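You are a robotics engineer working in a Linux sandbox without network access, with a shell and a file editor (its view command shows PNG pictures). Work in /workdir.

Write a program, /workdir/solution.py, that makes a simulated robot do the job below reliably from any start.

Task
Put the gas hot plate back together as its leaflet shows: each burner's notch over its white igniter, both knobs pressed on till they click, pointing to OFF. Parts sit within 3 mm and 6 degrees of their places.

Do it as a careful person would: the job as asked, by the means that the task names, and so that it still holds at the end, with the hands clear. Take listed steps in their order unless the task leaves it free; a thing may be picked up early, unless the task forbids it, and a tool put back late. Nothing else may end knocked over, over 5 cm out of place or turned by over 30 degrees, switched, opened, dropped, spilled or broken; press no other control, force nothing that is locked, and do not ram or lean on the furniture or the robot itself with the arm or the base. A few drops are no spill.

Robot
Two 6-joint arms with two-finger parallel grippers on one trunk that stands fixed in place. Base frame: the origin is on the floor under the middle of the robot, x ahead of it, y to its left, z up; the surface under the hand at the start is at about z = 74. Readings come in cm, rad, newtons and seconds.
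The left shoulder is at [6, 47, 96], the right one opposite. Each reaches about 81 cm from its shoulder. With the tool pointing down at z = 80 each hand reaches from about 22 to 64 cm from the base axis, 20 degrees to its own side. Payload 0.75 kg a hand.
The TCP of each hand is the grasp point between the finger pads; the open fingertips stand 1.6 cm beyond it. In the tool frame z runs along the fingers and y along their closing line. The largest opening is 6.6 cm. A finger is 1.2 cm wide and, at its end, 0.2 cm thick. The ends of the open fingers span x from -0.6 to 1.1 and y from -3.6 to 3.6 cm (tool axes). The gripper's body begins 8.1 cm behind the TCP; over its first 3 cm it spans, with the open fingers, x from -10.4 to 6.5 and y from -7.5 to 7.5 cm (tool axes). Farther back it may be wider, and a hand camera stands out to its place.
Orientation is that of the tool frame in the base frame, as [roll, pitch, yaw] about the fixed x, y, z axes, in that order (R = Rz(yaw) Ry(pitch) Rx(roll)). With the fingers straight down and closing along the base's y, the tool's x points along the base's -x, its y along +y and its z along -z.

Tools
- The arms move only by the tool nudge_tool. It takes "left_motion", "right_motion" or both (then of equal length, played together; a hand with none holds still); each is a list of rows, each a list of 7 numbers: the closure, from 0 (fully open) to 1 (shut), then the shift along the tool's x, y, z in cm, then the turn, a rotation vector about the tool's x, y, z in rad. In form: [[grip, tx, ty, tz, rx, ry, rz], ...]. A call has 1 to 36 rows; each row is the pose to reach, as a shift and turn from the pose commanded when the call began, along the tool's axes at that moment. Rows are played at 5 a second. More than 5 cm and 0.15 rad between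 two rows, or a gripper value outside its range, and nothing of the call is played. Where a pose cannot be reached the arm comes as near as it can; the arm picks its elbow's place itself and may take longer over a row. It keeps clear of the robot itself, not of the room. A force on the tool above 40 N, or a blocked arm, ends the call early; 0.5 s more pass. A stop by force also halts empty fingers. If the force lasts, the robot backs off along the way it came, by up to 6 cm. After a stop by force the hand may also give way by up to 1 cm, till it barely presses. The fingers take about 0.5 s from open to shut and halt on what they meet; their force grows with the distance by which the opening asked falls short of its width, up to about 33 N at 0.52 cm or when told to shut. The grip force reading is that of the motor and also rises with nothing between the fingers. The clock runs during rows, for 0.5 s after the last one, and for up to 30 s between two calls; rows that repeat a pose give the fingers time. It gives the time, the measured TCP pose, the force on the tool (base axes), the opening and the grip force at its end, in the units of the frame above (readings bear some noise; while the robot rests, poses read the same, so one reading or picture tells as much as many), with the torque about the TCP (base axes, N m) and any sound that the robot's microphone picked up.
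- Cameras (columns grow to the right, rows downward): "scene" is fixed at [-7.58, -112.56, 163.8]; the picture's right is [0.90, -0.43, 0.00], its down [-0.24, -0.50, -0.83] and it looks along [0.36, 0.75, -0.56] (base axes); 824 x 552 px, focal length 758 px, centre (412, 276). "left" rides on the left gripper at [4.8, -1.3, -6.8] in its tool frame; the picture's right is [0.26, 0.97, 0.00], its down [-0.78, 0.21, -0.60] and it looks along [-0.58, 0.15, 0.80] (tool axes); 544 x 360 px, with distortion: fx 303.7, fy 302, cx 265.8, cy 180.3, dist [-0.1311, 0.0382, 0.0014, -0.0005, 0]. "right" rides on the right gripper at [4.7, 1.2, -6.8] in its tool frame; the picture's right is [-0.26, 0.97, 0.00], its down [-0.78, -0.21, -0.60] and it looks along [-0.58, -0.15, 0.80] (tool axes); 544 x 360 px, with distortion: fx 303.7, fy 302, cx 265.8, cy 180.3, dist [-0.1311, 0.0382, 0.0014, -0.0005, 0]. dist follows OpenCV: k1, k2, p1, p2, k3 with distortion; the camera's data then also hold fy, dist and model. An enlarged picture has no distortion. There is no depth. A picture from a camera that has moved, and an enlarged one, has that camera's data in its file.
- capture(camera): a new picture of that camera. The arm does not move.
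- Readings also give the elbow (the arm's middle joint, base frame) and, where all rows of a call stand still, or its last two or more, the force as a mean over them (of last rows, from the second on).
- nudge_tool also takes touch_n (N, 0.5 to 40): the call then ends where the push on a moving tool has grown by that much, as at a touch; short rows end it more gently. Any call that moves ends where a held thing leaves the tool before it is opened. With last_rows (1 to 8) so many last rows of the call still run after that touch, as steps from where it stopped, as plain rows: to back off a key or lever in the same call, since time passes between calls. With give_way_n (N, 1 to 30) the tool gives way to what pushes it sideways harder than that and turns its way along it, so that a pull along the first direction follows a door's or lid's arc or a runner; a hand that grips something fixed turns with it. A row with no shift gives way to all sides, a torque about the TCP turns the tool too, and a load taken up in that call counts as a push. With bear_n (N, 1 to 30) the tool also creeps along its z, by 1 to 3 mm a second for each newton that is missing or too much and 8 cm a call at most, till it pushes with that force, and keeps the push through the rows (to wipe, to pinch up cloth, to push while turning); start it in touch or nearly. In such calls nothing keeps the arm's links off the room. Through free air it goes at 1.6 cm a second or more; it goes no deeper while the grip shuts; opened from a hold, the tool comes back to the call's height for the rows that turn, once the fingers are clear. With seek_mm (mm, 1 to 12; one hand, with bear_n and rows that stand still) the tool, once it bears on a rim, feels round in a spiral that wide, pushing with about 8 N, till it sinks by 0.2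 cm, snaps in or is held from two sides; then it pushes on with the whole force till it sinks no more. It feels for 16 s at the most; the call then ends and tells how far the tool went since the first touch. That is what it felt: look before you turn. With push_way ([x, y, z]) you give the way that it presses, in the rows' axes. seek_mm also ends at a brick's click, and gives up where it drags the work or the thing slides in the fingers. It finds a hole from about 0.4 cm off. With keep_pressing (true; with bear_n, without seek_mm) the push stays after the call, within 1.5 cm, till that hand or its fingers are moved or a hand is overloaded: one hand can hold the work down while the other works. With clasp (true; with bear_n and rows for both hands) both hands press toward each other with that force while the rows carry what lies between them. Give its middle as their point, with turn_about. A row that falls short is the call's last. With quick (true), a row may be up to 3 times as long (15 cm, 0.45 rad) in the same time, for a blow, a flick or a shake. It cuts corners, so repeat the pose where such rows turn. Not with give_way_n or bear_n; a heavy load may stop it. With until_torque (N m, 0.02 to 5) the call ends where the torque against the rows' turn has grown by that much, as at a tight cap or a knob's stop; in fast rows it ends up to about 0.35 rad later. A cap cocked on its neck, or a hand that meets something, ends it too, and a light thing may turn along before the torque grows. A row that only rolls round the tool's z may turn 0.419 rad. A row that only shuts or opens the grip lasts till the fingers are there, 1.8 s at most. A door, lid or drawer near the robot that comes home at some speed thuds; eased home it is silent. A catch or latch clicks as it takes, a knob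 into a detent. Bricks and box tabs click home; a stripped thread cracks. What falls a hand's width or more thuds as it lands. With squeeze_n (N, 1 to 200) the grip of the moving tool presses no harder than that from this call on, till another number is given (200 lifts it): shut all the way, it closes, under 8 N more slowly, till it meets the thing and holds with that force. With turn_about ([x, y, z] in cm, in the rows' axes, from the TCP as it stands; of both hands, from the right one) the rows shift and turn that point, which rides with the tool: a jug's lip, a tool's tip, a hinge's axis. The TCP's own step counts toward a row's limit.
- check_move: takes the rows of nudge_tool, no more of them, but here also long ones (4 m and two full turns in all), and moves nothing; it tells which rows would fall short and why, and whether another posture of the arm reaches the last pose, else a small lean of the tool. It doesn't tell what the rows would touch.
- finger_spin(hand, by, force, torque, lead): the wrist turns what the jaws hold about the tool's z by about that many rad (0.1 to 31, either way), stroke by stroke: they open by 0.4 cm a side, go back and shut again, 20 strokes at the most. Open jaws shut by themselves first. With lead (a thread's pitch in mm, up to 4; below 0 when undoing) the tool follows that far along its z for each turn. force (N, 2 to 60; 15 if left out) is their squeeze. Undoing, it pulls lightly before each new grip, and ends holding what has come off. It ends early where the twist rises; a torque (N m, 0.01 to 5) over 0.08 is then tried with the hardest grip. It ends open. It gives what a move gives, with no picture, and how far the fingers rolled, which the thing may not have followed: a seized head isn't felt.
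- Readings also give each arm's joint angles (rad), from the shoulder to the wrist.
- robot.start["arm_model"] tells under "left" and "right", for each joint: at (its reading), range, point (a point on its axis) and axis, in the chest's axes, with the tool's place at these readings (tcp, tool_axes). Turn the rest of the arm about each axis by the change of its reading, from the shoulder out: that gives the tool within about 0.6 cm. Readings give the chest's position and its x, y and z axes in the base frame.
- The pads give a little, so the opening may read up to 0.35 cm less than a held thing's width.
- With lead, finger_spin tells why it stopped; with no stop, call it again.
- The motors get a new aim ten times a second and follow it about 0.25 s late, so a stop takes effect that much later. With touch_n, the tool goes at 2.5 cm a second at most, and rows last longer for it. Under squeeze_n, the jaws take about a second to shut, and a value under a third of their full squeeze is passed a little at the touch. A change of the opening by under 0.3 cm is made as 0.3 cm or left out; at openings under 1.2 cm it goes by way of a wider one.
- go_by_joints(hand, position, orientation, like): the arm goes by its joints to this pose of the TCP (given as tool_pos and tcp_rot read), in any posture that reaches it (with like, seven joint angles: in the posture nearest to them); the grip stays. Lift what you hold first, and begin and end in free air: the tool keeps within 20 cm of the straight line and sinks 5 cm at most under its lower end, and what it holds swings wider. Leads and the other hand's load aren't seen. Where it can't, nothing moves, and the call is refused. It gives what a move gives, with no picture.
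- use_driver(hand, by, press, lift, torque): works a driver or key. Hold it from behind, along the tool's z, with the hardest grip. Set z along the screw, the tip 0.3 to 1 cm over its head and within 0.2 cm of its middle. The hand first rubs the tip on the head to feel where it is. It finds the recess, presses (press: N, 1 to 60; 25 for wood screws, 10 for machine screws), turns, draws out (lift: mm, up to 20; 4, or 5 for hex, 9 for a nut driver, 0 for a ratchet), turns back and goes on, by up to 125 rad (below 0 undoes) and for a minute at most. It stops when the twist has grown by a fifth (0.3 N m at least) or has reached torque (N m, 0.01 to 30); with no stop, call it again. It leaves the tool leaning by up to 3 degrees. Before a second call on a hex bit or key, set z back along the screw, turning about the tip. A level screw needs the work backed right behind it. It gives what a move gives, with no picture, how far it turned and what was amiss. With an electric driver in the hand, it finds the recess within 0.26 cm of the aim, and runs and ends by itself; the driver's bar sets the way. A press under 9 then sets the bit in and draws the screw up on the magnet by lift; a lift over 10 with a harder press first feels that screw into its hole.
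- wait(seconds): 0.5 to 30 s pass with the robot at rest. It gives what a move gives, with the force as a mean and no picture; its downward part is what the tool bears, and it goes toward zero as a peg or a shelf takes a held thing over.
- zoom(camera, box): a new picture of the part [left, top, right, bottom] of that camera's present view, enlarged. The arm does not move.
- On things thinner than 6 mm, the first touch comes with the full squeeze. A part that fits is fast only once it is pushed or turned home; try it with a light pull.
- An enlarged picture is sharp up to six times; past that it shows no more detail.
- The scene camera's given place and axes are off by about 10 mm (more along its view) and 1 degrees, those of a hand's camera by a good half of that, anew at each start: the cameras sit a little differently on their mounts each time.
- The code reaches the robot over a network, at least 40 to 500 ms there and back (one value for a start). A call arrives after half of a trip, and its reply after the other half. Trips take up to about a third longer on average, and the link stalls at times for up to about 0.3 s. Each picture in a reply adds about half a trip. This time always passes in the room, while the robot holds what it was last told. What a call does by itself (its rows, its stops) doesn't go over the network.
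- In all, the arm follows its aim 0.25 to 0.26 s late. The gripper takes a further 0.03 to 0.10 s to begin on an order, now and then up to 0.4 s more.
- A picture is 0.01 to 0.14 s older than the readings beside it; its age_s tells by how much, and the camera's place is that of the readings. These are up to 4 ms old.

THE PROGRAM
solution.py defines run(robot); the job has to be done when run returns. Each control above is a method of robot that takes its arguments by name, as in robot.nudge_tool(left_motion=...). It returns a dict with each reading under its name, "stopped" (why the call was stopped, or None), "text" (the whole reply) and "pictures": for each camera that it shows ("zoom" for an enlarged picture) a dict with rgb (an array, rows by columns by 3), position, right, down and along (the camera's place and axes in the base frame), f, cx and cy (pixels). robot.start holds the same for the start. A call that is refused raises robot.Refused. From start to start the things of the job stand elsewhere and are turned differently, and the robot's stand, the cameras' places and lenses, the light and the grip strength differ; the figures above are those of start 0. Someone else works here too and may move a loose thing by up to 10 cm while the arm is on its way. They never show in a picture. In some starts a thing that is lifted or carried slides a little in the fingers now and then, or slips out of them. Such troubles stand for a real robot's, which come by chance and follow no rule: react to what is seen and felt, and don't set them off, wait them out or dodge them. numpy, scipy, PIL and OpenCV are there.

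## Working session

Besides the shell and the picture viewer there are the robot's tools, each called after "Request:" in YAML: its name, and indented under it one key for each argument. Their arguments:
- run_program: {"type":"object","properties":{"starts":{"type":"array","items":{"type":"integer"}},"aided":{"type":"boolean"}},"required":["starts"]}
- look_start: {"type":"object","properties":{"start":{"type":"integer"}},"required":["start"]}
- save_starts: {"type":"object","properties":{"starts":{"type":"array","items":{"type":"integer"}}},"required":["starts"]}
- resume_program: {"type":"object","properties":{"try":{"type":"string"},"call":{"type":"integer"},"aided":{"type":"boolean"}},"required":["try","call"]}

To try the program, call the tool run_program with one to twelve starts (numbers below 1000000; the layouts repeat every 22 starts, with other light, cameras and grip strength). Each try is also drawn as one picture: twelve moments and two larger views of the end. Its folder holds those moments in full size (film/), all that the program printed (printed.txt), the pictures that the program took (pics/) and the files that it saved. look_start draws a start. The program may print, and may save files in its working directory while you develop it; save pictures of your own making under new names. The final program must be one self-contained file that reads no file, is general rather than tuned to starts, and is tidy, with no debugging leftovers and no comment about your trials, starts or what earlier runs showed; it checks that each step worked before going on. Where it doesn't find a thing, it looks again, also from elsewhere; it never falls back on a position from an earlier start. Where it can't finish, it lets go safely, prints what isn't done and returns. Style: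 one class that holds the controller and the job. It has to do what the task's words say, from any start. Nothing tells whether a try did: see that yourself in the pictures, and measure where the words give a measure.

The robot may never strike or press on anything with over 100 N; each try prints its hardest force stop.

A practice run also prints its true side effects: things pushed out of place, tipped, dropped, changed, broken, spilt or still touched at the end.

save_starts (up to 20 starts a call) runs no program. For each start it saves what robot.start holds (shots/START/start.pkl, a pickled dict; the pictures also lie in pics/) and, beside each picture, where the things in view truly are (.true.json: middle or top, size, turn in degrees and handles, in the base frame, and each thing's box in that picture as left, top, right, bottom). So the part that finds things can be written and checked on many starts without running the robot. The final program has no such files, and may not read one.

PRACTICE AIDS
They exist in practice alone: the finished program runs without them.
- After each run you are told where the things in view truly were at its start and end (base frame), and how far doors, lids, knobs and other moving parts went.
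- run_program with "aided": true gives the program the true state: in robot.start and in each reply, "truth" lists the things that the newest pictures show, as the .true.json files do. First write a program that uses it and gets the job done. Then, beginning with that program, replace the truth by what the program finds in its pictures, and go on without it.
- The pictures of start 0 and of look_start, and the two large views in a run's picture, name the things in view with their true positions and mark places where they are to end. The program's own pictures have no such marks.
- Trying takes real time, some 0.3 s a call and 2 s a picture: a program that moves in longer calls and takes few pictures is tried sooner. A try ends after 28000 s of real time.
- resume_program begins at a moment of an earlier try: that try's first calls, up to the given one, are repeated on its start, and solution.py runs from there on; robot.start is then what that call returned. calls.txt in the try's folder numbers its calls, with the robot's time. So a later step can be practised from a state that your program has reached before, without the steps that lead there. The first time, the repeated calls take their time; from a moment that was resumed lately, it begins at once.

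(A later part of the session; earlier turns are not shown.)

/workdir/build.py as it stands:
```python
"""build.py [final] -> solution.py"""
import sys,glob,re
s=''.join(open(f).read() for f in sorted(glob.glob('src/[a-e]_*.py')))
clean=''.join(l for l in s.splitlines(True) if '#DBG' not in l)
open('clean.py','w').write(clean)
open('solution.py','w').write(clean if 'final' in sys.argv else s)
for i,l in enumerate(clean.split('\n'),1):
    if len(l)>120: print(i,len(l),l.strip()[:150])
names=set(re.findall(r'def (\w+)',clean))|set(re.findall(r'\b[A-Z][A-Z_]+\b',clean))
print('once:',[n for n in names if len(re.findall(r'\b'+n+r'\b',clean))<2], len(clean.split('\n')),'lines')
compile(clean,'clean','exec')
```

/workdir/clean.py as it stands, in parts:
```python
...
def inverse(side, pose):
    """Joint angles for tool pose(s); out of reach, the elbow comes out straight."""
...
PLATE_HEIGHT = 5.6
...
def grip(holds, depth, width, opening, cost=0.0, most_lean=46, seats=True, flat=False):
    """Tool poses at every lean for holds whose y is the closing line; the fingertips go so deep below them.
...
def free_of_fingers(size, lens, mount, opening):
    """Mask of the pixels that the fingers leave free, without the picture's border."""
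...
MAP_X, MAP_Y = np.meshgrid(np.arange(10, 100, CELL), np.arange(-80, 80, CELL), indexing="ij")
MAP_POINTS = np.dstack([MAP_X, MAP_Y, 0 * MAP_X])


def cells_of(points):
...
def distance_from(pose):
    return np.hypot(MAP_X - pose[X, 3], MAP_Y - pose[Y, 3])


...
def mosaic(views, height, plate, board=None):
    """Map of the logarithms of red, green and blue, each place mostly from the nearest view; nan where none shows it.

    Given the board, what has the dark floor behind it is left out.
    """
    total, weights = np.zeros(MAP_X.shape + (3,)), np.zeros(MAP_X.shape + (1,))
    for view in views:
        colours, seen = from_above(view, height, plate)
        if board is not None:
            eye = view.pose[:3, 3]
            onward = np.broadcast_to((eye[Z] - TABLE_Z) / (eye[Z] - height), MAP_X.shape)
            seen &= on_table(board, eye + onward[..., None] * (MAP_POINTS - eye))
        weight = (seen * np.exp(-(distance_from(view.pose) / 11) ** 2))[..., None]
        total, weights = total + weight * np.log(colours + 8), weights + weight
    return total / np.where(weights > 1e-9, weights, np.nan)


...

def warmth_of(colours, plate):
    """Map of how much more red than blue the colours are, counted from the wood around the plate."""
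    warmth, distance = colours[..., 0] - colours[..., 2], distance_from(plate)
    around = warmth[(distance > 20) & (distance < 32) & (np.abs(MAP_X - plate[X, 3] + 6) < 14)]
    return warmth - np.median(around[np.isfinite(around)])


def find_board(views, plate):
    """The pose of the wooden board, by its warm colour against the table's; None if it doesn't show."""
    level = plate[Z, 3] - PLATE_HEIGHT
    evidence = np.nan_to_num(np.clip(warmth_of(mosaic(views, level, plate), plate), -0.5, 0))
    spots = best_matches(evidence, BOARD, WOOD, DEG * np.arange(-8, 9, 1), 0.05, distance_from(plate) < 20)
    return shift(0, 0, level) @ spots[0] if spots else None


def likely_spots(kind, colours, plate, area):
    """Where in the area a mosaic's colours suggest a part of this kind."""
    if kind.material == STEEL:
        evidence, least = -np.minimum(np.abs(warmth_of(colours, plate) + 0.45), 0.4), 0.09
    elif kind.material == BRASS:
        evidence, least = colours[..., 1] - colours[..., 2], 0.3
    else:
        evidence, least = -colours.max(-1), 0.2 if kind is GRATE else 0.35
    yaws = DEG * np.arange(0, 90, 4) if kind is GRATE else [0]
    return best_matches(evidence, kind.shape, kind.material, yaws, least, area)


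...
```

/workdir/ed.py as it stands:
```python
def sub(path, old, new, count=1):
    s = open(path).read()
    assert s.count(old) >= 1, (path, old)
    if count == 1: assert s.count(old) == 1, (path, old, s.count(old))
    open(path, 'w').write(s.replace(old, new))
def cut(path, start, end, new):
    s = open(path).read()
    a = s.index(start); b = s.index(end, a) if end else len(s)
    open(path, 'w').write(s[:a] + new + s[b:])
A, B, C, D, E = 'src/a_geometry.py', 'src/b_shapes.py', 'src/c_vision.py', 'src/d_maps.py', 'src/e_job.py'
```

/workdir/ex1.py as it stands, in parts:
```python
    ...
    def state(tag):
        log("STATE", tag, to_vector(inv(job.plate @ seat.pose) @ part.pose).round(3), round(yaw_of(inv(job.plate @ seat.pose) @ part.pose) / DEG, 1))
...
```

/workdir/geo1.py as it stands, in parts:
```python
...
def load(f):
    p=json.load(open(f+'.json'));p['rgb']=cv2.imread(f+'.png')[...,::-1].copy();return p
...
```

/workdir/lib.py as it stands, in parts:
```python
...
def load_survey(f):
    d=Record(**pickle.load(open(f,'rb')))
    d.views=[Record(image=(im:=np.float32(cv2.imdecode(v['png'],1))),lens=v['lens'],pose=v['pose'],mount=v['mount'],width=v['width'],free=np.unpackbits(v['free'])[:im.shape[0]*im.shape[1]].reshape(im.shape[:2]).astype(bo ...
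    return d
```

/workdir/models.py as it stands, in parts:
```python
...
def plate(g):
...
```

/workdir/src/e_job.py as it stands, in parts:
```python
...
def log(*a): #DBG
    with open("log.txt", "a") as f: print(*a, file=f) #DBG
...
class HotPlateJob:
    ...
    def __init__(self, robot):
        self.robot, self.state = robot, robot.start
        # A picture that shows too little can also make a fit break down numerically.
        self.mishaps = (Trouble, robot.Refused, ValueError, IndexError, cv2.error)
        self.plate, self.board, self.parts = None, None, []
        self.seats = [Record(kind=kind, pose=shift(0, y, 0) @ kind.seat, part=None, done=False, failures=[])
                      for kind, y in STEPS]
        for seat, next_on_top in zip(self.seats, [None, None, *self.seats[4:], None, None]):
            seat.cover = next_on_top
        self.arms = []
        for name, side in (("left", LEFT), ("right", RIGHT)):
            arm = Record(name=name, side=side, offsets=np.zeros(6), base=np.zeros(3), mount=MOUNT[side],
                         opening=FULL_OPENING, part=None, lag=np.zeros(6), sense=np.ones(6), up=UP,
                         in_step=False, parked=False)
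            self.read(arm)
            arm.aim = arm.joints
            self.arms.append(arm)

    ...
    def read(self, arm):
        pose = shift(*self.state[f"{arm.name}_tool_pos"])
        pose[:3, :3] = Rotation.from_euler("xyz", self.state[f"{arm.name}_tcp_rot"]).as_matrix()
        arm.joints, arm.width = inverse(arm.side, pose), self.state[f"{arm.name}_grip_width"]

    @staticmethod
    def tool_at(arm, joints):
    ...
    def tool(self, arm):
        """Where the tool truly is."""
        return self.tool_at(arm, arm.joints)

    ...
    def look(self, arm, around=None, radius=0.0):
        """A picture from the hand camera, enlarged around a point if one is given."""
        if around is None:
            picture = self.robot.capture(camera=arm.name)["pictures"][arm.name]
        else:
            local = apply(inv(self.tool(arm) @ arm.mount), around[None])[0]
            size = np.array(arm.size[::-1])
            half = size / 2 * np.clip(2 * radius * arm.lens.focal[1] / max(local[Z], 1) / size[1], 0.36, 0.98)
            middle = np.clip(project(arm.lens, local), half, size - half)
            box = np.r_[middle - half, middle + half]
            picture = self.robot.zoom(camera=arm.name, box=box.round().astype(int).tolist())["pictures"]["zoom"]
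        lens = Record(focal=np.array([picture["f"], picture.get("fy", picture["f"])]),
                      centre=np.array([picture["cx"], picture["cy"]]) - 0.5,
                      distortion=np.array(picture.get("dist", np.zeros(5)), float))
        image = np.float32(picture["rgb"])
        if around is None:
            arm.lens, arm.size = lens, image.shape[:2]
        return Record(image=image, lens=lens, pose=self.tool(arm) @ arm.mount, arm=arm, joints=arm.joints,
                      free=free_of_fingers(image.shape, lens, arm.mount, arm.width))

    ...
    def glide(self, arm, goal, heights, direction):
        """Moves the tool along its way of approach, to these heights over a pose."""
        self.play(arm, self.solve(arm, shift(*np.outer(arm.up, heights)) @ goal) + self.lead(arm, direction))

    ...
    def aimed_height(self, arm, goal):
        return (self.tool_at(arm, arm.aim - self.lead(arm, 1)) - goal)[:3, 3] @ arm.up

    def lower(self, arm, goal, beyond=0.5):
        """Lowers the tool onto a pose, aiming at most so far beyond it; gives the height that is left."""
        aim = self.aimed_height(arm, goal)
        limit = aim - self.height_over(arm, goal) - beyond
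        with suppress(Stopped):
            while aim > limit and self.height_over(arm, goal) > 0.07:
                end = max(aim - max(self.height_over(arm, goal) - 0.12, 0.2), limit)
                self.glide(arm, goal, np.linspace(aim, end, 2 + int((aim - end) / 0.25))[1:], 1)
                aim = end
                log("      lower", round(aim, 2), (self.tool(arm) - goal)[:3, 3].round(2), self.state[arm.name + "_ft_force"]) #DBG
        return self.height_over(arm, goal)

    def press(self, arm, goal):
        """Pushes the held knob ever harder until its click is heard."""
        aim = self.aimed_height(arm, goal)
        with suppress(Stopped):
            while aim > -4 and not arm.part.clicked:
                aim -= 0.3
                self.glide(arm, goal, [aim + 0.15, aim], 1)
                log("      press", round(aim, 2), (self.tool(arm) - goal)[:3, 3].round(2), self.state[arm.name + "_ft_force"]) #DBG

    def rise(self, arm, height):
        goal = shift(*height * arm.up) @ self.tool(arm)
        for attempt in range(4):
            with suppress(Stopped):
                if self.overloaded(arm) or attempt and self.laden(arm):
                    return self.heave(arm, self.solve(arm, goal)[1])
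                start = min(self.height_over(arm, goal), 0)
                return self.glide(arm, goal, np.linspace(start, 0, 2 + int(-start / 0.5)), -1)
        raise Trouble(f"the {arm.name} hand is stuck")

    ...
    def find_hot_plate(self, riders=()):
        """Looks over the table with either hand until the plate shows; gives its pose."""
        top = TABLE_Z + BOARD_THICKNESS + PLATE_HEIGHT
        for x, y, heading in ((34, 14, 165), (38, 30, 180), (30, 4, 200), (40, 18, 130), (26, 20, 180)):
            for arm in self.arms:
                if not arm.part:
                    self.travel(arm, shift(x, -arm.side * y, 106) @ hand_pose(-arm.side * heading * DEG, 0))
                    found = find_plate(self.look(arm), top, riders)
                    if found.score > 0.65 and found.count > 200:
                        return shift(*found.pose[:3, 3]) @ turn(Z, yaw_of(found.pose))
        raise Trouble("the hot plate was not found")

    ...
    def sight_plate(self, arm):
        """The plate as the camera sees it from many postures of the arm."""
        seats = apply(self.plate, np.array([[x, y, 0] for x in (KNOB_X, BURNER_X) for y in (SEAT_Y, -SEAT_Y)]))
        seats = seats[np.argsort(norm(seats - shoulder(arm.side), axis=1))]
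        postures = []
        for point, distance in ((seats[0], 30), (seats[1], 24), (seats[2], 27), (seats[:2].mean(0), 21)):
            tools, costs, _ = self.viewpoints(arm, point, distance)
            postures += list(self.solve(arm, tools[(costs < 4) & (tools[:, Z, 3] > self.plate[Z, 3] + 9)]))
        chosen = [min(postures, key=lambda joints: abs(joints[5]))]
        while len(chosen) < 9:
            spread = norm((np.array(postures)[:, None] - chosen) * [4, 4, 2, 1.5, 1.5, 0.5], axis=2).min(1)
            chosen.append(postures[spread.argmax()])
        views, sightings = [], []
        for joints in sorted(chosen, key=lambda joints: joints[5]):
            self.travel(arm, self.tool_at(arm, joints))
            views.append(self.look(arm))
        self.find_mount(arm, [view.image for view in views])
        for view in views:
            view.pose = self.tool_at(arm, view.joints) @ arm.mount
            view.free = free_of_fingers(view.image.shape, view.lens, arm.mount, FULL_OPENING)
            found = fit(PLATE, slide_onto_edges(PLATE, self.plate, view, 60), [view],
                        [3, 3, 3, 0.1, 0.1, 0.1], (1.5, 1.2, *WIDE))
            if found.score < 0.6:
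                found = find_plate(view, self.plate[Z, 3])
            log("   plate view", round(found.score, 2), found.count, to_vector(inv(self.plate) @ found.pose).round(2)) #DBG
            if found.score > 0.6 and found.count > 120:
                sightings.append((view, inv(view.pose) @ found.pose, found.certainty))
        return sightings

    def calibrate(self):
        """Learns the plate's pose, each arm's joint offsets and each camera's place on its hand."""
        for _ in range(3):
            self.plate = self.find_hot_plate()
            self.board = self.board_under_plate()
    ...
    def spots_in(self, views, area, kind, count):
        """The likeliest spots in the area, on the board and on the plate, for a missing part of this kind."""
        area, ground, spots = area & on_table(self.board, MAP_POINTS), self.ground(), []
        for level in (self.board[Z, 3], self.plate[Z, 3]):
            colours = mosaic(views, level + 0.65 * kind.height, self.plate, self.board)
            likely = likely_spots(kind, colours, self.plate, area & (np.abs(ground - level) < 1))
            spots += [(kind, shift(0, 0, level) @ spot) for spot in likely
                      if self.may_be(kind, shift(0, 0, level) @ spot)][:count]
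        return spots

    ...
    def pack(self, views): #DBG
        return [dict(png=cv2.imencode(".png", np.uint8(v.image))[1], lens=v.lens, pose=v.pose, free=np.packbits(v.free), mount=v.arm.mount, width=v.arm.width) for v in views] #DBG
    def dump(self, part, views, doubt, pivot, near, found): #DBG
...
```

```bash
cd /workdir; sed -n 225,275p runs/049_start67/calls.txt | paste -sd'|'; cat mkres.py; grep -h "STOP" runs/04[6-9]*/log.txt | sed 's/\[.*//; s/[0-9.]\+/N/g' | sort | uniq -c | sort -rn | head
```

```text
225 896.7 s nudge_tool|226 899.8 s nudge_tool|227 901.0 s nudge_tool|228 902.8 s nudge_tool|229 905.3 s nudge_tool|230 905.8 s capture|231 913.4 s nudge_tool|232 917.6 s nudge_tool|233 919.2 s nudge_tool|234 919.7 s capture|235 924.0 s nudge_tool|236 924.5 s capture|237 929.0 s nudge_tool|238 929.5 s capture|239 934.1 s nudge_tool|240 934.6 s capture|241 937.5 s nudge_tool|242 938.7 s nudge_tool|243 939.9 s nudge_tool|244 941.1 s nudge_tool|245 942.5 s nudge_tool|246 943.9 s nudge_tool|247 945.2 s nudge_tool|248 946.6 s nudge_tool|249 948.0 s nudge_tool|250 949.4 s nudge_tool|251 950.8 s nudge_tool|252 952.7 s nudge_tool|253 954.0 s nudge_tool|254 955.9 s nudge_tool|255 959.0 s nudge_tool|256 961.2 s nudge_tool|257 961.7 s capture|258 969.8 s nudge_tool|259 976.7 s nudge_tool|260 982.2 s nudge_tool|261 983.7 s nudge_tool|262 984.2 s zoom|263 991.6 s nudge_tool|264 998.6 s nudge_tool|265 999.8 s nudge_tool|266 1001.4 s nudge_tool|267 1001.9 s zoom|268 1009.8 s nudge_tool|269 1012.0 s nudge_tool|270 1013.6 s nudge_tool|271 1014.1 s zoom|272 1018.4 s nudge_tool|273 1018.8 s zoom|274 1023.1 s nudge_tool|275 1023.6 s zoom
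"""mkres.py run_dir step [extra.py] -> solution.py that resumes at that step (practice only)"""
exec(open('harness.py').read())
exec(open('lib.py').read().split('from mont import mont')[1])
import os
run,step=sys.argv[1],int(sys.argv[2])
lines=open(run+'/log.txt').read().split('\n')
heads=[i for i,l in enumerate(lines) if l.startswith('==')]
t=float(lines[heads[step]].split()[-1])
call=[int(l.split()[0]) for l in open(run+'/calls.txt') if l.strip() and float(l.split()[1])<=t+0.01][-1]
num=lambda s:[np.array(x.split(),float) for x in re.findall(r'\[([-\d. e]+)\]',s)]
i=max(i for i,l in enumerate(lines) if l.startswith('calibrated'))
plate=shift(*num(lines[i])[0])@turn(Z,float(lines[i].split(']')[1].split()[0])*DEG)
cal=[num(lines[i+k]) for k in (1,2)]
mounts={}
for f in sorted(glob.glob(run+'/fit*.pkl')):
    for v in pickle.load(open(f,'rb'))['views']: mounts[int(v['mount'][1,3]>0)]=v['mount']
    if len(mounts)==2: break
d=load_survey(run+'/survey1.pkl'); board=find_board(d.views,d.plate)
parts=[]
for l in lines[:heads[step]]:
    m=re.match(r'\s+found (.*) \d\.\d\d \[(.*)\] tilt (\S+) yaw (\S+)',l)
    if m:
        if sum(p[0]==m[1] for p in parts)>=sum(k.name==m[1] for k,_ in STEPS): continue
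        parts.append((m[1],(shift(*map(float,m[2].split()))@turn(Z,float(m[4])*DEG)).tolist()))
code=f'''

def run(robot):
    np.set_printoptions(precision=3, suppress=True, linewidth=170)
    job = HotPlateJob(robot)
    kinds = {{k.name: k for k in KINDS}}
    def calibrate():
        job.plate, job.board = np.array({plate.tolist()}), np.array({board.tolist()})
        for arm, (o, b), m in zip(job.arms, {[[c.tolist() for c in a] for a in cal]}, {[mounts[0].tolist(),mounts[1].tolist()]}):
            arm.offsets, arm.base, arm.mount = np.array(o) * DEG, np.array(b), np.array(m)
            job.look(arm)
        job.parts = [Record(kind=kinds[n], pose=np.array(p), clicked=False) for n, p in {parts}]
        for seat in job.seats[:{step if step<=6 else min(max(step-4,6),10)}]:
            free = [p for p in job.parts if p.kind is seat.kind and all(o.part is not p for o in job.seats)]
            if not free:
                free = [Record(kind=seat.kind, pose=np.eye(4), clicked=False)]; job.parts += free
            seat.part = min(free, key=lambda p: norm((p.pose - job.plate @ seat.pose)[:3, 3]))
            seat.part.pose, seat.done, seat.part.clicked = job.plate @ seat.pose, True, seat.kind is KNOB
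    calibrate()
    job.calibrate = job.take_stock = lambda: None
    install = job.install
    skips = [1] * {step}
    job.install = lambda seat: bool(skips and skips.pop()) or install(seat)
'''
code+=open(sys.argv[3]).read() if len(sys.argv)>3 else ''
code+='    job.run()\n'
open('solution.py','w').write(''.join(open(f).read() for f in sorted(glob.glob('src/[a-e]_*.py')))+code)
print('resume',os.path.basename(run),'call',call)
      5       STOP stopped in row N (left hand): the held thing left the tool; the commanded pose is now the measured one 
      3       STOP stopped in row N (right hand): the held thing left the tool; the commanded pose is now the measured one 
      3       STOP stopped in row N (right hand): the force on the tool passed its limit at N N (the readings are from after the stop); the commanded pose is now the measured one 
      1       STOP stopped in row N (left hand): the force on the tool passed its limit at N N (the readings are from after the stop); the commanded pose is now the measured one 
```

```bash
cd /workdir; cat > solution.py <<'EOF'
def run(robot):
    print(robot.start["stopped"]); print(robot.start["text"][:900])
EOF
```

```text
(no output)
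```

Request:
resume_program:
  try: "049_start67"
  call: 251

```text
start 67: the program ran to its end; ended at 951 s after 0 calls; force stops 0; side effects: hp knob small is still touched; picture: runs/050_start67/film.png
truly, at the start (base frame, cm): gas hot plate middle [62.1, -10.8, 79.1], turned -91.0 degrees; drip pan middle [46.9, 24.7, 75.9], turned -75.0 degrees; large burner middle [38.0, 7.7, 76.0], turned -115.0 degrees; large burner cap middle [44.0, -0.5, 75.8], turned -91.0 degrees; burner grate middle [64.2, 26.2, 77.3], turned -104.0 degrees; drip pan middle [41.6, -47.0, 75.9], turned 148.0 degrees; small burner middle [56.8, -35.2, 76.2], turned -175.0 degrees; small burner cap middle [43.6, -21.9, 75.8], turned -91.0 degrees; burner grate middle [62.8, -46.6, 77.3], turned 1.0 degrees; burner knob middle [47.1, -8.9, 76.5], turned 100.0 degrees; burner knob middle [40.0, -12.5, 76.5], turned -88.0 degrees; hot plate board middle [55.8, -10.7, 74.6], turned -91.0 degrees
truly, at the end (base frame, cm): gas hot plate middle [62.1, -10.8, 79.1], turned -91.0 degrees; drip pan middle [47.0, 24.7, 75.9], turned -75.0 degrees; large burner middle [38.0, 7.8, 76.0], turned -115.0 degrees; large burner cap middle [44.0, -0.4, 75.8], turned -91.0 degrees; burner grate middle [64.2, 26.2, 77.3], turned -104.0 degrees; drip pan middle [41.6, -47.0, 75.9], turned 148.0 degrees; small burner middle [56.8, -35.2, 76.2], turned -175.0 degrees; small burner cap middle [43.6, -21.8, 75.8], turned -91.0 degrees; burner grate middle [62.8, -46.6, 77.3], turned 1.0 degrees; burner knob middle [51.4, -44.9, 76.5], turned -1.0 degrees; burner knob middle [53.2, -1.1, 82.4], turned -91.0 degrees; hot plate board middle [55.8, -10.7, 74.6], turned -91.0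 degrees; soap dispenser leaflet middle [86.9, -7.0, 87.3], turned -90.0 degrees
None
time: 950.8
left_tool_pos: [26.85, 54.94, 103.95]
left_tcp_rot: [-3.14, -0.002, -3.14]
left_ft_force: [-0.2, -0.5, 0.9]
left_torque: [-0.04, -0.01, 0.04]
left_grip_width: 6.61
left_grasp_force: 0.1
left_joint angles: [-0.365, -0.445, 0.0, 2.073, 0.0, 1.517, -0.365]
left_elbow: [-1.1, 44.31, 125.6]
right_tool_pos: [52.55, -2.05, 83.25]
right_tcp_rot: [3.124, -0.74, -0.023]
right_ft_force: [-21.4, -21.2, 24.9]
right_torque: [-0.56, 0.25, -0.51]
right_grip_width: 1.08
right_grasp_force: 29.5
right_joint angles: [0.942, 0.969, 0.0, 0.946, -0.78, 0.932, -1.782]
right_elbow: [22.5, -24.31, 108.09]
right joints allow a turn about the tool's z of: [4.712, -1.222]
chest position: [-0.07, -0.04, 95.99]
chest axes: [[1.0, 0.0, 0.0008], [0.0, 1.0, 0.0004], [-0.0008, -0.0004, 1.0]]
```

Request:
resume_program:
  try: "049_start67"
  call: 252

```text
start 67: the program ran to its end; ended at 953 s after 0 calls; force stops 0; side effects: hp knob small is still touched; picture: runs/051_start67/film.png
truly, at the start (base frame, cm): gas hot plate middle [62.1, -10.8, 79.1], turned -91.0 degrees; drip pan middle [46.9, 24.7, 75.9], turned -75.0 degrees; large burner middle [38.0, 7.7, 76.0], turned -115.0 degrees; large burner cap middle [44.0, -0.5, 75.8], turned -91.0 degrees; burner grate middle [64.2, 26.2, 77.3], turned -104.0 degrees; drip pan middle [41.6, -47.0, 75.9], turned 148.0 degrees; small burner middle [56.8, -35.2, 76.2], turned -175.0 degrees; small burner cap middle [43.6, -21.9, 75.8], turned -91.0 degrees; burner grate middle [62.8, -46.6, 77.3], turned 1.0 degrees; burner knob middle [47.1, -8.9, 76.5], turned 100.0 degrees; burner knob middle [40.0, -12.5, 76.5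], turned -88.0 degrees; hot plate board middle [55.8, -10.7, 74.6], turned -91.0 degrees
truly, at the end (base frame, cm): gas hot plate middle [62.1, -10.8, 79.1], turned -91.0 degrees; drip pan middle [47.0, 24.7, 75.9], turned -75.0 degrees; large burner middle [38.0, 7.8, 76.0], turned -115.0 degrees; large burner cap middle [44.0, -0.4, 75.8], turned -91.0 degrees; burner grate middle [64.2, 26.2, 77.3], turned -104.0 degrees; drip pan middle [41.6, -47.0, 75.9], turned 148.0 degrees; small burner middle [56.8, -35.2, 76.2], turned -175.0 degrees; burner grate middle [62.8, -46.6, 77.3], turned 1.0 degrees; burner knob middle [51.4, -44.9, 76.5], turned -1.0 degrees; burner knob middle [53.2, -1.1, 82.4], turned -91.0 degrees; hot plate board middle [55.8, -10.7, 74.6], turned -91.0 degrees; soap dispenser leaflet middle [86.9, -7.0, 87.3], turned -90.0 degrees
None
time: 952.7
left_tool_pos: [26.85, 54.94, 103.95]
left_tcp_rot: [-3.14, -0.002, -3.14]
left_ft_force: [-0.3, -0.4, 0.9]
left_torque: [-0.04, -0.01, 0.04]
left_grip_width: 6.61
left_grasp_force: 0.1
left_joint angles: [-0.365, -0.445, 0.0, 2.073, 0.0, 1.517, -0.365]
left_elbow: [-1.1, 44.31, 125.6]
right_tool_pos: [52.48, -2.09, 83.19]
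right_tcp_rot: [3.119, -0.738, -0.023]
right_ft_force: [0.9, 2.2, 3.3]
right_torque: [-0.21, 0.22, -0.28]
right_grip_width: 1.08
right_grasp_force: 29.5
right_joint angles: [0.944, 0.97, 0.0, 0.944, -0.78, 0.939, -1.782]
right_elbow: [22.5, -24.21, 107.99]
right joints allow a turn about the tool's z of: [4.712, -1.222]
chest position: [-0.02, -0.02, 96.01]
chest axes: [[1.0, 0.0, 0.0001], [0.0, 1.0, 0.0], [-0.0001, 0.0, 1.0]]
heard: snap
```

```bash
cd /workdir; cat runs/051_start67/printed.txt | head -30; grep -h -B0 -A1 "heard: .*\(snap\|click\)" runs/04[6-9]*/log.txt | grep press | awk '{print $2, $(NF-2), $(NF-1), $NF}' | paste -sd'|' | cut -c1-3000
```

```text
None
time: 952.7
left_tool_pos: [26.85, 54.94, 103.95]
left_tcp_rot: [-3.14, -0.002, -3.14]
left_ft_force: [-0.3, -0.4, 0.9]
left_torque: [-0.04, -0.01, 0.04]
left_grip_width: 6.61
left_grasp_force: 0.1
left_joint angles: [-0.365, -0.445, 0.0, 2.073, 0.0, 1.517, -0.365]
left_elbow: [-1.1, 44.31, 125.6]
right_tool_pos: [52.48, -2.09, 83.19]
right_tcp_rot: [3.119, -0.738, -0.023]
right_ft_force: [0.9, 2.2, 3.3]
right_torque: [-0.21, 0.22, -0.28]
right_grip_width: 1.08
right_grasp_force: 29.5
right_joint angles: [0.944, 0.97, 0.0, 0.944, -0.78, 0.939, -1.782]
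right_elbow: [22.5, -24.21, 107.99]
right joints allow a turn about the tool's z of: [4.712, -1.222]
chest position: [-0.02, -0.02, 96.01]
chest axes: [[1.0, 0.0, 0.0001], [0.0, 1.0, 0.0], [-0.0001, 0.0, 1.0]]
heard: snap
-2.75 [-18.8, -15.1, 25.3]|-1.91 [-7.2, -2.7, 25.5]|-1.06 [1.1, 0.1, 15.5]|-1.58 [-1.2, -0.1, 24.0]|-1.92 [1.3, -4.4, 21.6]|-1.79 [5.1, 3.6, 22.4]|-2.56 [-21.2, -11.1, 23.6]|-2.16 [-17.1, 12.2, 19.6]|-1.8 [-5.0, 5.3, 20.3]|-1.0 [9.0, 5.5, 20.1]|-1.93 [-5.0, -1.9, 22.3]|-1.48 [-2.2, -1.3, 22.9]|-1.62 [-9.6, -7.8, 21.6]|-1.25 [-4.0, -1.2, 21.9]|-2.12 [-6.8, 1.6, 24.9]|-1.57 [-2.1, 0.6, 23.7]|-1.61 [-7.8, 6.5, 27.0]|-2.34 [-9.8, -8.0, 25.3]|-1.65 [1.0, 4.5, 18.0]|-1.54 [-10.5, -6.9, 24.3]|-1.96 [-7.1, 2.7, 22.2]|-1.93 [-9.2, -5.4, 22.6]|-2.19 [-10.2, 6.6, 21.9]|-2.22 [-8.9, -5.0, 21.8]|-1.79 [-2.6, -1.6, 23.8]|-1.2 [-1.9, -4.6, 20.0]|-1.78 [-4.8, 3.6, 25.7]|-1.96 [-5.5, -5.6, 28.2]|-2.29 [-14.7, 15.5, 24.0]|-1.34 [-4.2, -2.7, 23.1]|-1.51 [-5.1, 3.5, 21.0]|-1.52 [5.7, 3.2, 23.0]|-1.49 [-1.1, 1.8, 20.1]|-1.96 [-8.3, -5.5, 23.2]|-2.14 [-8.6, 5.5, 24.1]|-1.09 [1.9, 2.3, 18.5]|-1.95 [-4.8, -2.1, 22.4]|-1.27 [-5.7, -4.3, 24.7]|-1.65 [-5.5, 4.6, 20.6]|-1.99 [-7.1, -4.8, 28.3]|-1.4 [-7.1, 4.8, 21.8]|-1.99 [-3.0, 0.6, 17.8]|-1.25 [-1.0, 1.9, 20.0]|-2.47 [-10.6, -10.3, 25.5]|-1.23 [-0.6, 0.8, 18.3]|-1.97 [-3.6, -2.1, 27.1]|-2.32 [-11.7, 8.1, 24.2]|-1.39 [-2.9, -0.5, 20.6]|-2.95 [0.0, 3.4, 2.1]|-1.65 [1.2, 0.7, 26.5]|-1.68 [-4.4, -2.7, 23.7]|-1.67 [-7.7, 3.6, 19.2]|-1.75 [-4.9, -2.1, 19.3]|-1.89 [-4.4, 2.7, 23.9]|-1.24 [-1.5, -3.0, 23.1]|-1.65 [-4.2, 3.5, 24.5]|-1.78 [-6.2, -5.2, 22.9]|-2.06 [-0.6, -2.9, 22.6]|-2.32 [-17.7, -11.5, 25.6]|-2.32 [-9.4, -4.2, 20.0]|stopped 2.2] glide press|-2.22 [-3.5, 2.5, 27.4]|-1.21 [-2.5, -2.4, 22.3]|-1.68 [-6.8, 4.1, 23.4]|-1.48 [2.2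, 0.1, 22.6]|-2.23 [-1.9, -2.3, 27.0]|-1.71 [-2.8, -2.5, 23.4]|-1.84 [-8.4, 5.7, 24.4]|stopped 3.0] glide press
```

```bash
cd /workdir; python - <<'EOF'
from ed import *
sub(D,'''MAP_POINTS = np.dstack([MAP_X, MAP_Y, 0 * MAP_X])
''','''MAP_POINTS = np.dstack([MAP_X, MAP_Y, 0 * MAP_X])
WOOD_COLOUR = np.array([0, -0.2, -0.45])  # logarithms of red, green and blue, once a camera's tint is taken out
''')
sub(D,"total + weight * np.log(colours + 8), weights + weight","total + weight * (np.log(colours + 8) - view.tint), weights + weight")
cut(D,"def warmth_of(colours, plate):","def find_board",'''def tint_of(views, plate):
    """The brightness and colour cast of a camera's views, by the wood around the plate."""
    colours = mosaic(views, plate[Z, 3] - PLATE_HEIGHT, plate)
    wood = (distance_from(plate) < 25) & (MAP_X < plate[X, 3] + 6) & np.isfinite(colours[..., 0])
    return views[0].tint + np.median(colours[wood], axis=0) - WOOD_COLOUR


def warmth_of(colours):
    """Map of how much more red than blue the colours are, counted from the wood's."""
    return (colours - WOOD_COLOUR) @ [1, 0, -1]


''')
sub(D,"warmth_of(mosaic(views, level, plate), plate)","warmth_of(mosaic(views, level, plate))")
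sub(D,"def likely_spots(kind, colours, plate, area):","def likely_spots(kind, colours, area):")
sub(D,"warmth_of(colours, plate) + 0.45","warmth_of(colours) + 0.45")
sub(E,"likely_spots(kind, colours, self.plate, area &","likely_spots(kind, colours, area &")
sub(E,'''                         in_step=False, parked=False)''','''                         tint=np.zeros(3), in_step=False, parked=False)''')
sub(E,'''                      free=free_of_fingers(image.shape, lens, arm.mount, arm.width))''','''                      tint=arm.tint, free=free_of_fingers(image.shape, lens, arm.mount, arm.width))''')
sub(E,'''                sightings.append((view, inv(view.pose) @ found.pose, found.certainty))
        return sightings
''','''                sightings.append((view, inv(view.pose) @ found.pose, found.certainty))
                view.pose = self.plate @ inv(found.pose) @ view.pose
        if sightings:
            arm.tint = tint_of([view for view, _, _ in sightings], self.plate)
            log("tint", arm.name, arm.tint) #DBG
        return sightings
''')
sub(E,"mount=v.arm.mount, width=v.arm.width) for v in views]","mount=v.arm.mount, width=v.arm.width, tint=v.tint) for v in views]")
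cut(E,"    def press(self, arm, goal):","    def rise(",'''    def press(self, arm, goal):
        """Pushes the held knob ever harder until its click is heard."""
        aim, force = self.aimed_height(arm, goal), arm.force
        with suppress(Stopped):
            while aim > -4 and not arm.part.clicked:
                aim, force = aim - 0.3, arm.force
                self.glide(arm, goal, [aim + 0.15, aim], 1)
                log("      press", round(aim, 2), (self.tool(arm) - goal)[:3, 3].round(2), self.state[arm.name + "_ft_force"]) #DBG
                if force > 30 and arm.force < force / 2:
                    # Past its force limit after the last row, the robot drops its aim without a word.
                    arm.aim, arm.in_step = arm.joints, False
                    return

''')
sub(E,"        aim, force = self.aimed_height(arm, goal), arm.force\n","        aim = self.aimed_height(arm, goal)\n")
sub(E,'''        arm.joints, arm.width = inverse(arm.side, pose), self.state[f"{arm.name}_grip_width"]
''','''        arm.joints, arm.width = inverse(arm.side, pose), self.state[f"{arm.name}_grip_width"]
        arm.force = norm(self.state[f"{arm.name}_ft_force"])
''')
sub(E,'''        for arm in self.arms:
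            if arm.part and arm.width < arm.grip.width - 0.6:''','''        for arm in self.arms:
            arm.in_step = False
            if arm.part and arm.width < arm.grip.width - 0.6:''')
sub('lib.py',"""for v in d.views]
    return d""","""for v in d.views]
    raw=pickle.load(open(f,'rb'))['views']
    if 'tint' in raw[0] if raw else True:
        for v,r in zip(d.views,raw): v.tint=r['tint']
    else:
        first=d if f.endswith('survey1.pkl') else load_survey(re.sub(r'survey\\d+','survey1',f))
        for side in (-1,1):
            vs=[v for v in first.views if np.sign(v.mount[1,3])==side]
            if first is d:
                for v in vs: v.tint=np.zeros(3)
            t=tint_of(vs,first.plate)
            for v in d.views:
                if np.sign(v.mount[1,3])==side: v.tint=t
    return d""")
EOF
python build.py; cat > s6.py <<'EOF'
exec(open('harness.py').read())
exec(open('lib.py').read().split('from mont import mont')[1])
for f in sys.argv[1:]:
    d=load_survey(f); print(f,d.views[0].tint-d.views[0].tint[0],d.views[-1].tint-d.views[-1].tint[0])
EOF
python s6.py runs/049_start6*/survey1.pkl;  (python s2.py runs/049*/survey1.pkl > o1.txt 2>&1 & python s2.py runs/047*/survey1.pkl > o2.txt 2>&1; wait); cat o1.txt o2.txt | cut -c1-260
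```

```text
once: ['__init__', 'INTER_LINEAR', 'BORDER_REPLICATE', 'OFF', 'MORPH_ELLIPSE'] 1772 lines
runs/049_start66/survey1.pkl [0.   0.16 0.22] [0.   0.16 0.22]
runs/049_start67/survey1.pkl [0.   0.02 0.03] [ 0.   -0.04 -0.04]
runs/049_start68/survey1.pkl [ 0.   -0.02 -0.02] [ 0.   -0.02 -0.02]
runs/049_start69/survey1.pkl [0.   0.06 0.07] [0.   0.06 0.07]
049_start66/survey1.pkl 10 dp.00 d0.5 | sc.00 d0.4 | g.99 d0.4 | g.99 d0.5 | dp.96 d0.5 | k.94 d0.4 | lc.92 d0.5 | sb.85 d0.5 | lb.74 d0.5 | k.63 d0.8t83y-133 [] 30s
049_start67/survey1.pkl 10 dp.00 d0.3 | sc.00 d0.4 | lc.99 d0.3 | g.99 d0.6 | g.98 d0.5 | k.95 d0.3 | dp.93 d0.5 | k.90 d0.3 | lb.80 d0.2t9 | sb.76 d0.6 [] 42s
049_start68/survey1.pkl 10 lc.99 d0.4 | dp.99 d0.6 | g.98 d0.5 | g.97 d0.5t8 | sc.97 d0.2 | dp.92 d0.4 | k.83 d0.3 | lb.78 d0.4 | sb.76 d0.3 | k.71 d0.4t5y-18 [] 32s
049_start69/survey1.pkl 10 dp.00 d0.2 | lc.00 d0.3 | sc.00 d0.3 | dp.99 d0.3 | g.98 d0.2 | g.96 d0.2 | k.95 d0.3 | k.86 d0.4 | lb.83 d0.3 | sb.75 d0.3 [] 31s
049_start70/survey1.pkl 9 dp.00 d0.3 | lc.00 d0.5 | g.99 d0.4 | dp.99 d0.6 | g.98 d0.6 | sc.93 d0.3 | sb.86 d0.2 | lb.73 d0.5 | k.71 d0.4y-25 [('knob', [28.0, 2.0, 75.0]), ('knob', [49.0, -22.0, 81.0]), ('knob', [48.0, -3.0, 81.0]), ('knob', [48.0, -10.0, 81.0
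049_start71/survey1.pkl 10 sc.00 d0.2 | k.00 d0.2 | g.99 d0.3 | k.97 d0.2 | dp.96 d0.3 | g.95 d0.2t6 | lc.92 d0.2 | dp.89 d0.2 | sb.88 d0.2 | lb.71 d0.1 [] 47s
049_start72/survey1.pkl 10 lc.00 d0.3 | k.00 d0.5 | dp.99 d0.7 | g.97 d0.5 | g.96 d0.8 | sc.95 d0.6 | sb.95 d0.6 | k.82 d0.6t7 | dp.81 d0.4 | lb.75 d0.4 [] 52s
049_start73/survey1.pkl 10 dp.00 d0.9 | dp.00 d0.4 | lc.00 d0.6 | sc.00 d0.7 | k.99 d0.7 | g.99 d0.6t7 | g.96 d1.0 | k.81 d0.5t5 | sb.78 d0.7 | lb.71 d0.4 [] 59s
049_start74/survey1.pkl 10 k.00 d0.4 | g.99 d0.5 | lc.98 d0.4 | k.98 d0.2 | g.96 d0.4t7 | dp.94 d0.5 | dp.91 d0.4 | sc.90 d0.3 | sb.74 d0.3 | lb.64 d0.4t29 [] 57s
049_start75/survey1.pkl 9 dp.00 d0.5 | g.99 d0.5t6 | g.96 d0.6 | lc.89 d0.5 | sb.85 d0.4 | dp.83 d0.3 | k.82 d0.6 | lb.78 d0.4 | sc.71 d0.9 [('knob', [27.0, 15.0, 75.0]), ('knob', [47.0, 12.0, 81.0])] 51s
049_start84/survey1.pkl 10 dp.00 d0.3 | sc.00 d0.1 | g.99 d0.2 | g.98 d0.4 | lc.96 d0.3 | k.95 d0.3 | dp.94 d0.3 | k.90 d0.2 | sb.80 d0.2 | lb.75 d0.2 [] 47s
049_start87/survey1.pkl 10 dp.00 d0.5 | sc.00 d0.4 | k.00 d0.4 | g.98 d0.4 | g.97 d0.6 | k.91 d0.6 | dp.91 d0.3 | lc.89 d0.3 | sb.79 d0.5 | lb.78 d0.4 [] 54s
047_start44/survey1.pkl 8 g.99 d0.5 | g.96 d0.5 | dp.90 d0.5 | dp.89 d0.6 | k.89 d0.5 | lc.83 d0.5 | sb.74 d0.5 | lb.67 d0.5 [('small cap', [31.0, -7.0, 75.0]), ('small cap', [34.0, -15.0, 75.0]), ('knob', [32.0, -7.0, 75.0]), ('knob', [35.0, -15.0, 75.0])] 28
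047_start47/survey1.pkl 10 dp.00 d0.3 | lc.00 d0.2 | sc.00 d0.2 | k.00 d0.2 | g.99 d0.1 | g.98 d0.2 | dp.93 d0.3 | sb.76 d0.3 | k.71 d0.4y10 | lb.66 d0.2 [] 32s
047_start48/survey1.pkl 10 dp.00 d0.3 | lc.00 d0.5 | dp.00 d0.6 | g.98 d0.4 | g.98 d0.6 | sc.90 d0.3 | sb.84 d0.2 | k.83 d0.8 | k.83 d0.4 | lb.73 d0.5t27 [] 37s
047_start49/survey1.pkl 9 lc.00 d0.1 | sc.00 d0.1 | g.99 d0.3 | dp.99 d0.2 | dp.92 d0.2 | g.92 d0.2t6 | k.89 d0.1 | sb.83 d0.2 | lb.79 d0.2 [('knob', [33.0, 4.0, 75.0]), ('knob', [61.0, 18.0, 81.0]), ('knob', [49.0, 4.0, 81.0]), ('knob', [48.0, 18.0, 81.0])] 3
047_start52/survey1.pkl 10 g.99 d0.4 | k.92 d0.3 | dp.91 d0.4 | k.91 d0.4 | sc.91 d0.3 | dp.90 d0.4 | g.89 d0.4t6 | lc.89 d0.4 | sb.78 d0.2 | lb.66 d0.2 [] 28s
047_start53/survey1.pkl 10 dp.00 d0.5 | g.98 d0.7t7 | g.97 d0.6 | sc.85 d0.5t82 | k.85 d0.6 | lc.85 d0.5 | dp.84 d0.3 | lb.82 d0.6 | sb.81 d0.4 | k.78 d0.6 [] 57s
047_start54/survey1.pkl 10 k.00 d0.7 | g.96 d0.9 | dp.92 d0.8 | lc.92 d0.5 | g.92 d1.1 | sb.88 d0.9 | lb.87 d0.7 | sc.86 d0.6 | dp.82 d0.7 | k.70 d0.6t6y-142 [] 54s
047_start55/survey1.pkl 10 sc.00 d0.6 | g.98 d1.0 | dp.93 d0.6 | g.90 d0.7 | lc.89 d0.8 | dp.84 d1.0 | k.83 d0.8y-11 | sb.81 d0.7 | lb.78 d0.8 | k.75 d0.8y-12 [] 66s
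047_start56/survey1.pkl 10 g.99 d1.1 | dp.99 d0.5 | lc.97 d0.5 | sb.94 d0.3 | g.93 d0.8 | sc.93 d0.4 | k.92 d1.0 | k.88 d0.4 | lb.87 d0.7 | dp.84 d0.9 [] 48s
047_start59/survey1.pkl 9 lc.99 d0.5 | g.98 d0.6 | g.93 d0.3t7 | dp.92 d0.5 | dp.89 d0.2 | sb.83 d0.2 | lb.83 d0.4 | sc.78 d0.3 | k.70 d0.4 [('knob', [31.0, 3.0, 75.0]), ('knob', [37.0, 6.0, 75.0]), ('knob', [52.0, 0.0, 81.0])] 42s
047_start61/survey1.pkl 10 dp.00 d0.7 | sc.00 d0.5 | lc.99 d0.5 | g.98 d0.6 | g.95 d0.5 | dp.93 d0.4 | lb.80 d0.5 | sb.72 d0.6 | k.71 d1.0t37y49 | k.71 d0.6t6 [] 45s
047_start63/survey1.pkl 10 lc.00 d0.4 | sc.00 d0.4 | dp.00 d0.6 | g.99 d1.0 | g.99 d0.7t6 | dp.95 d0.8 | k.93 d1.1 | sb.76 d0.3 | lb.76 d0.7 | k.67 d0.9t56y-19 [] 46s
```

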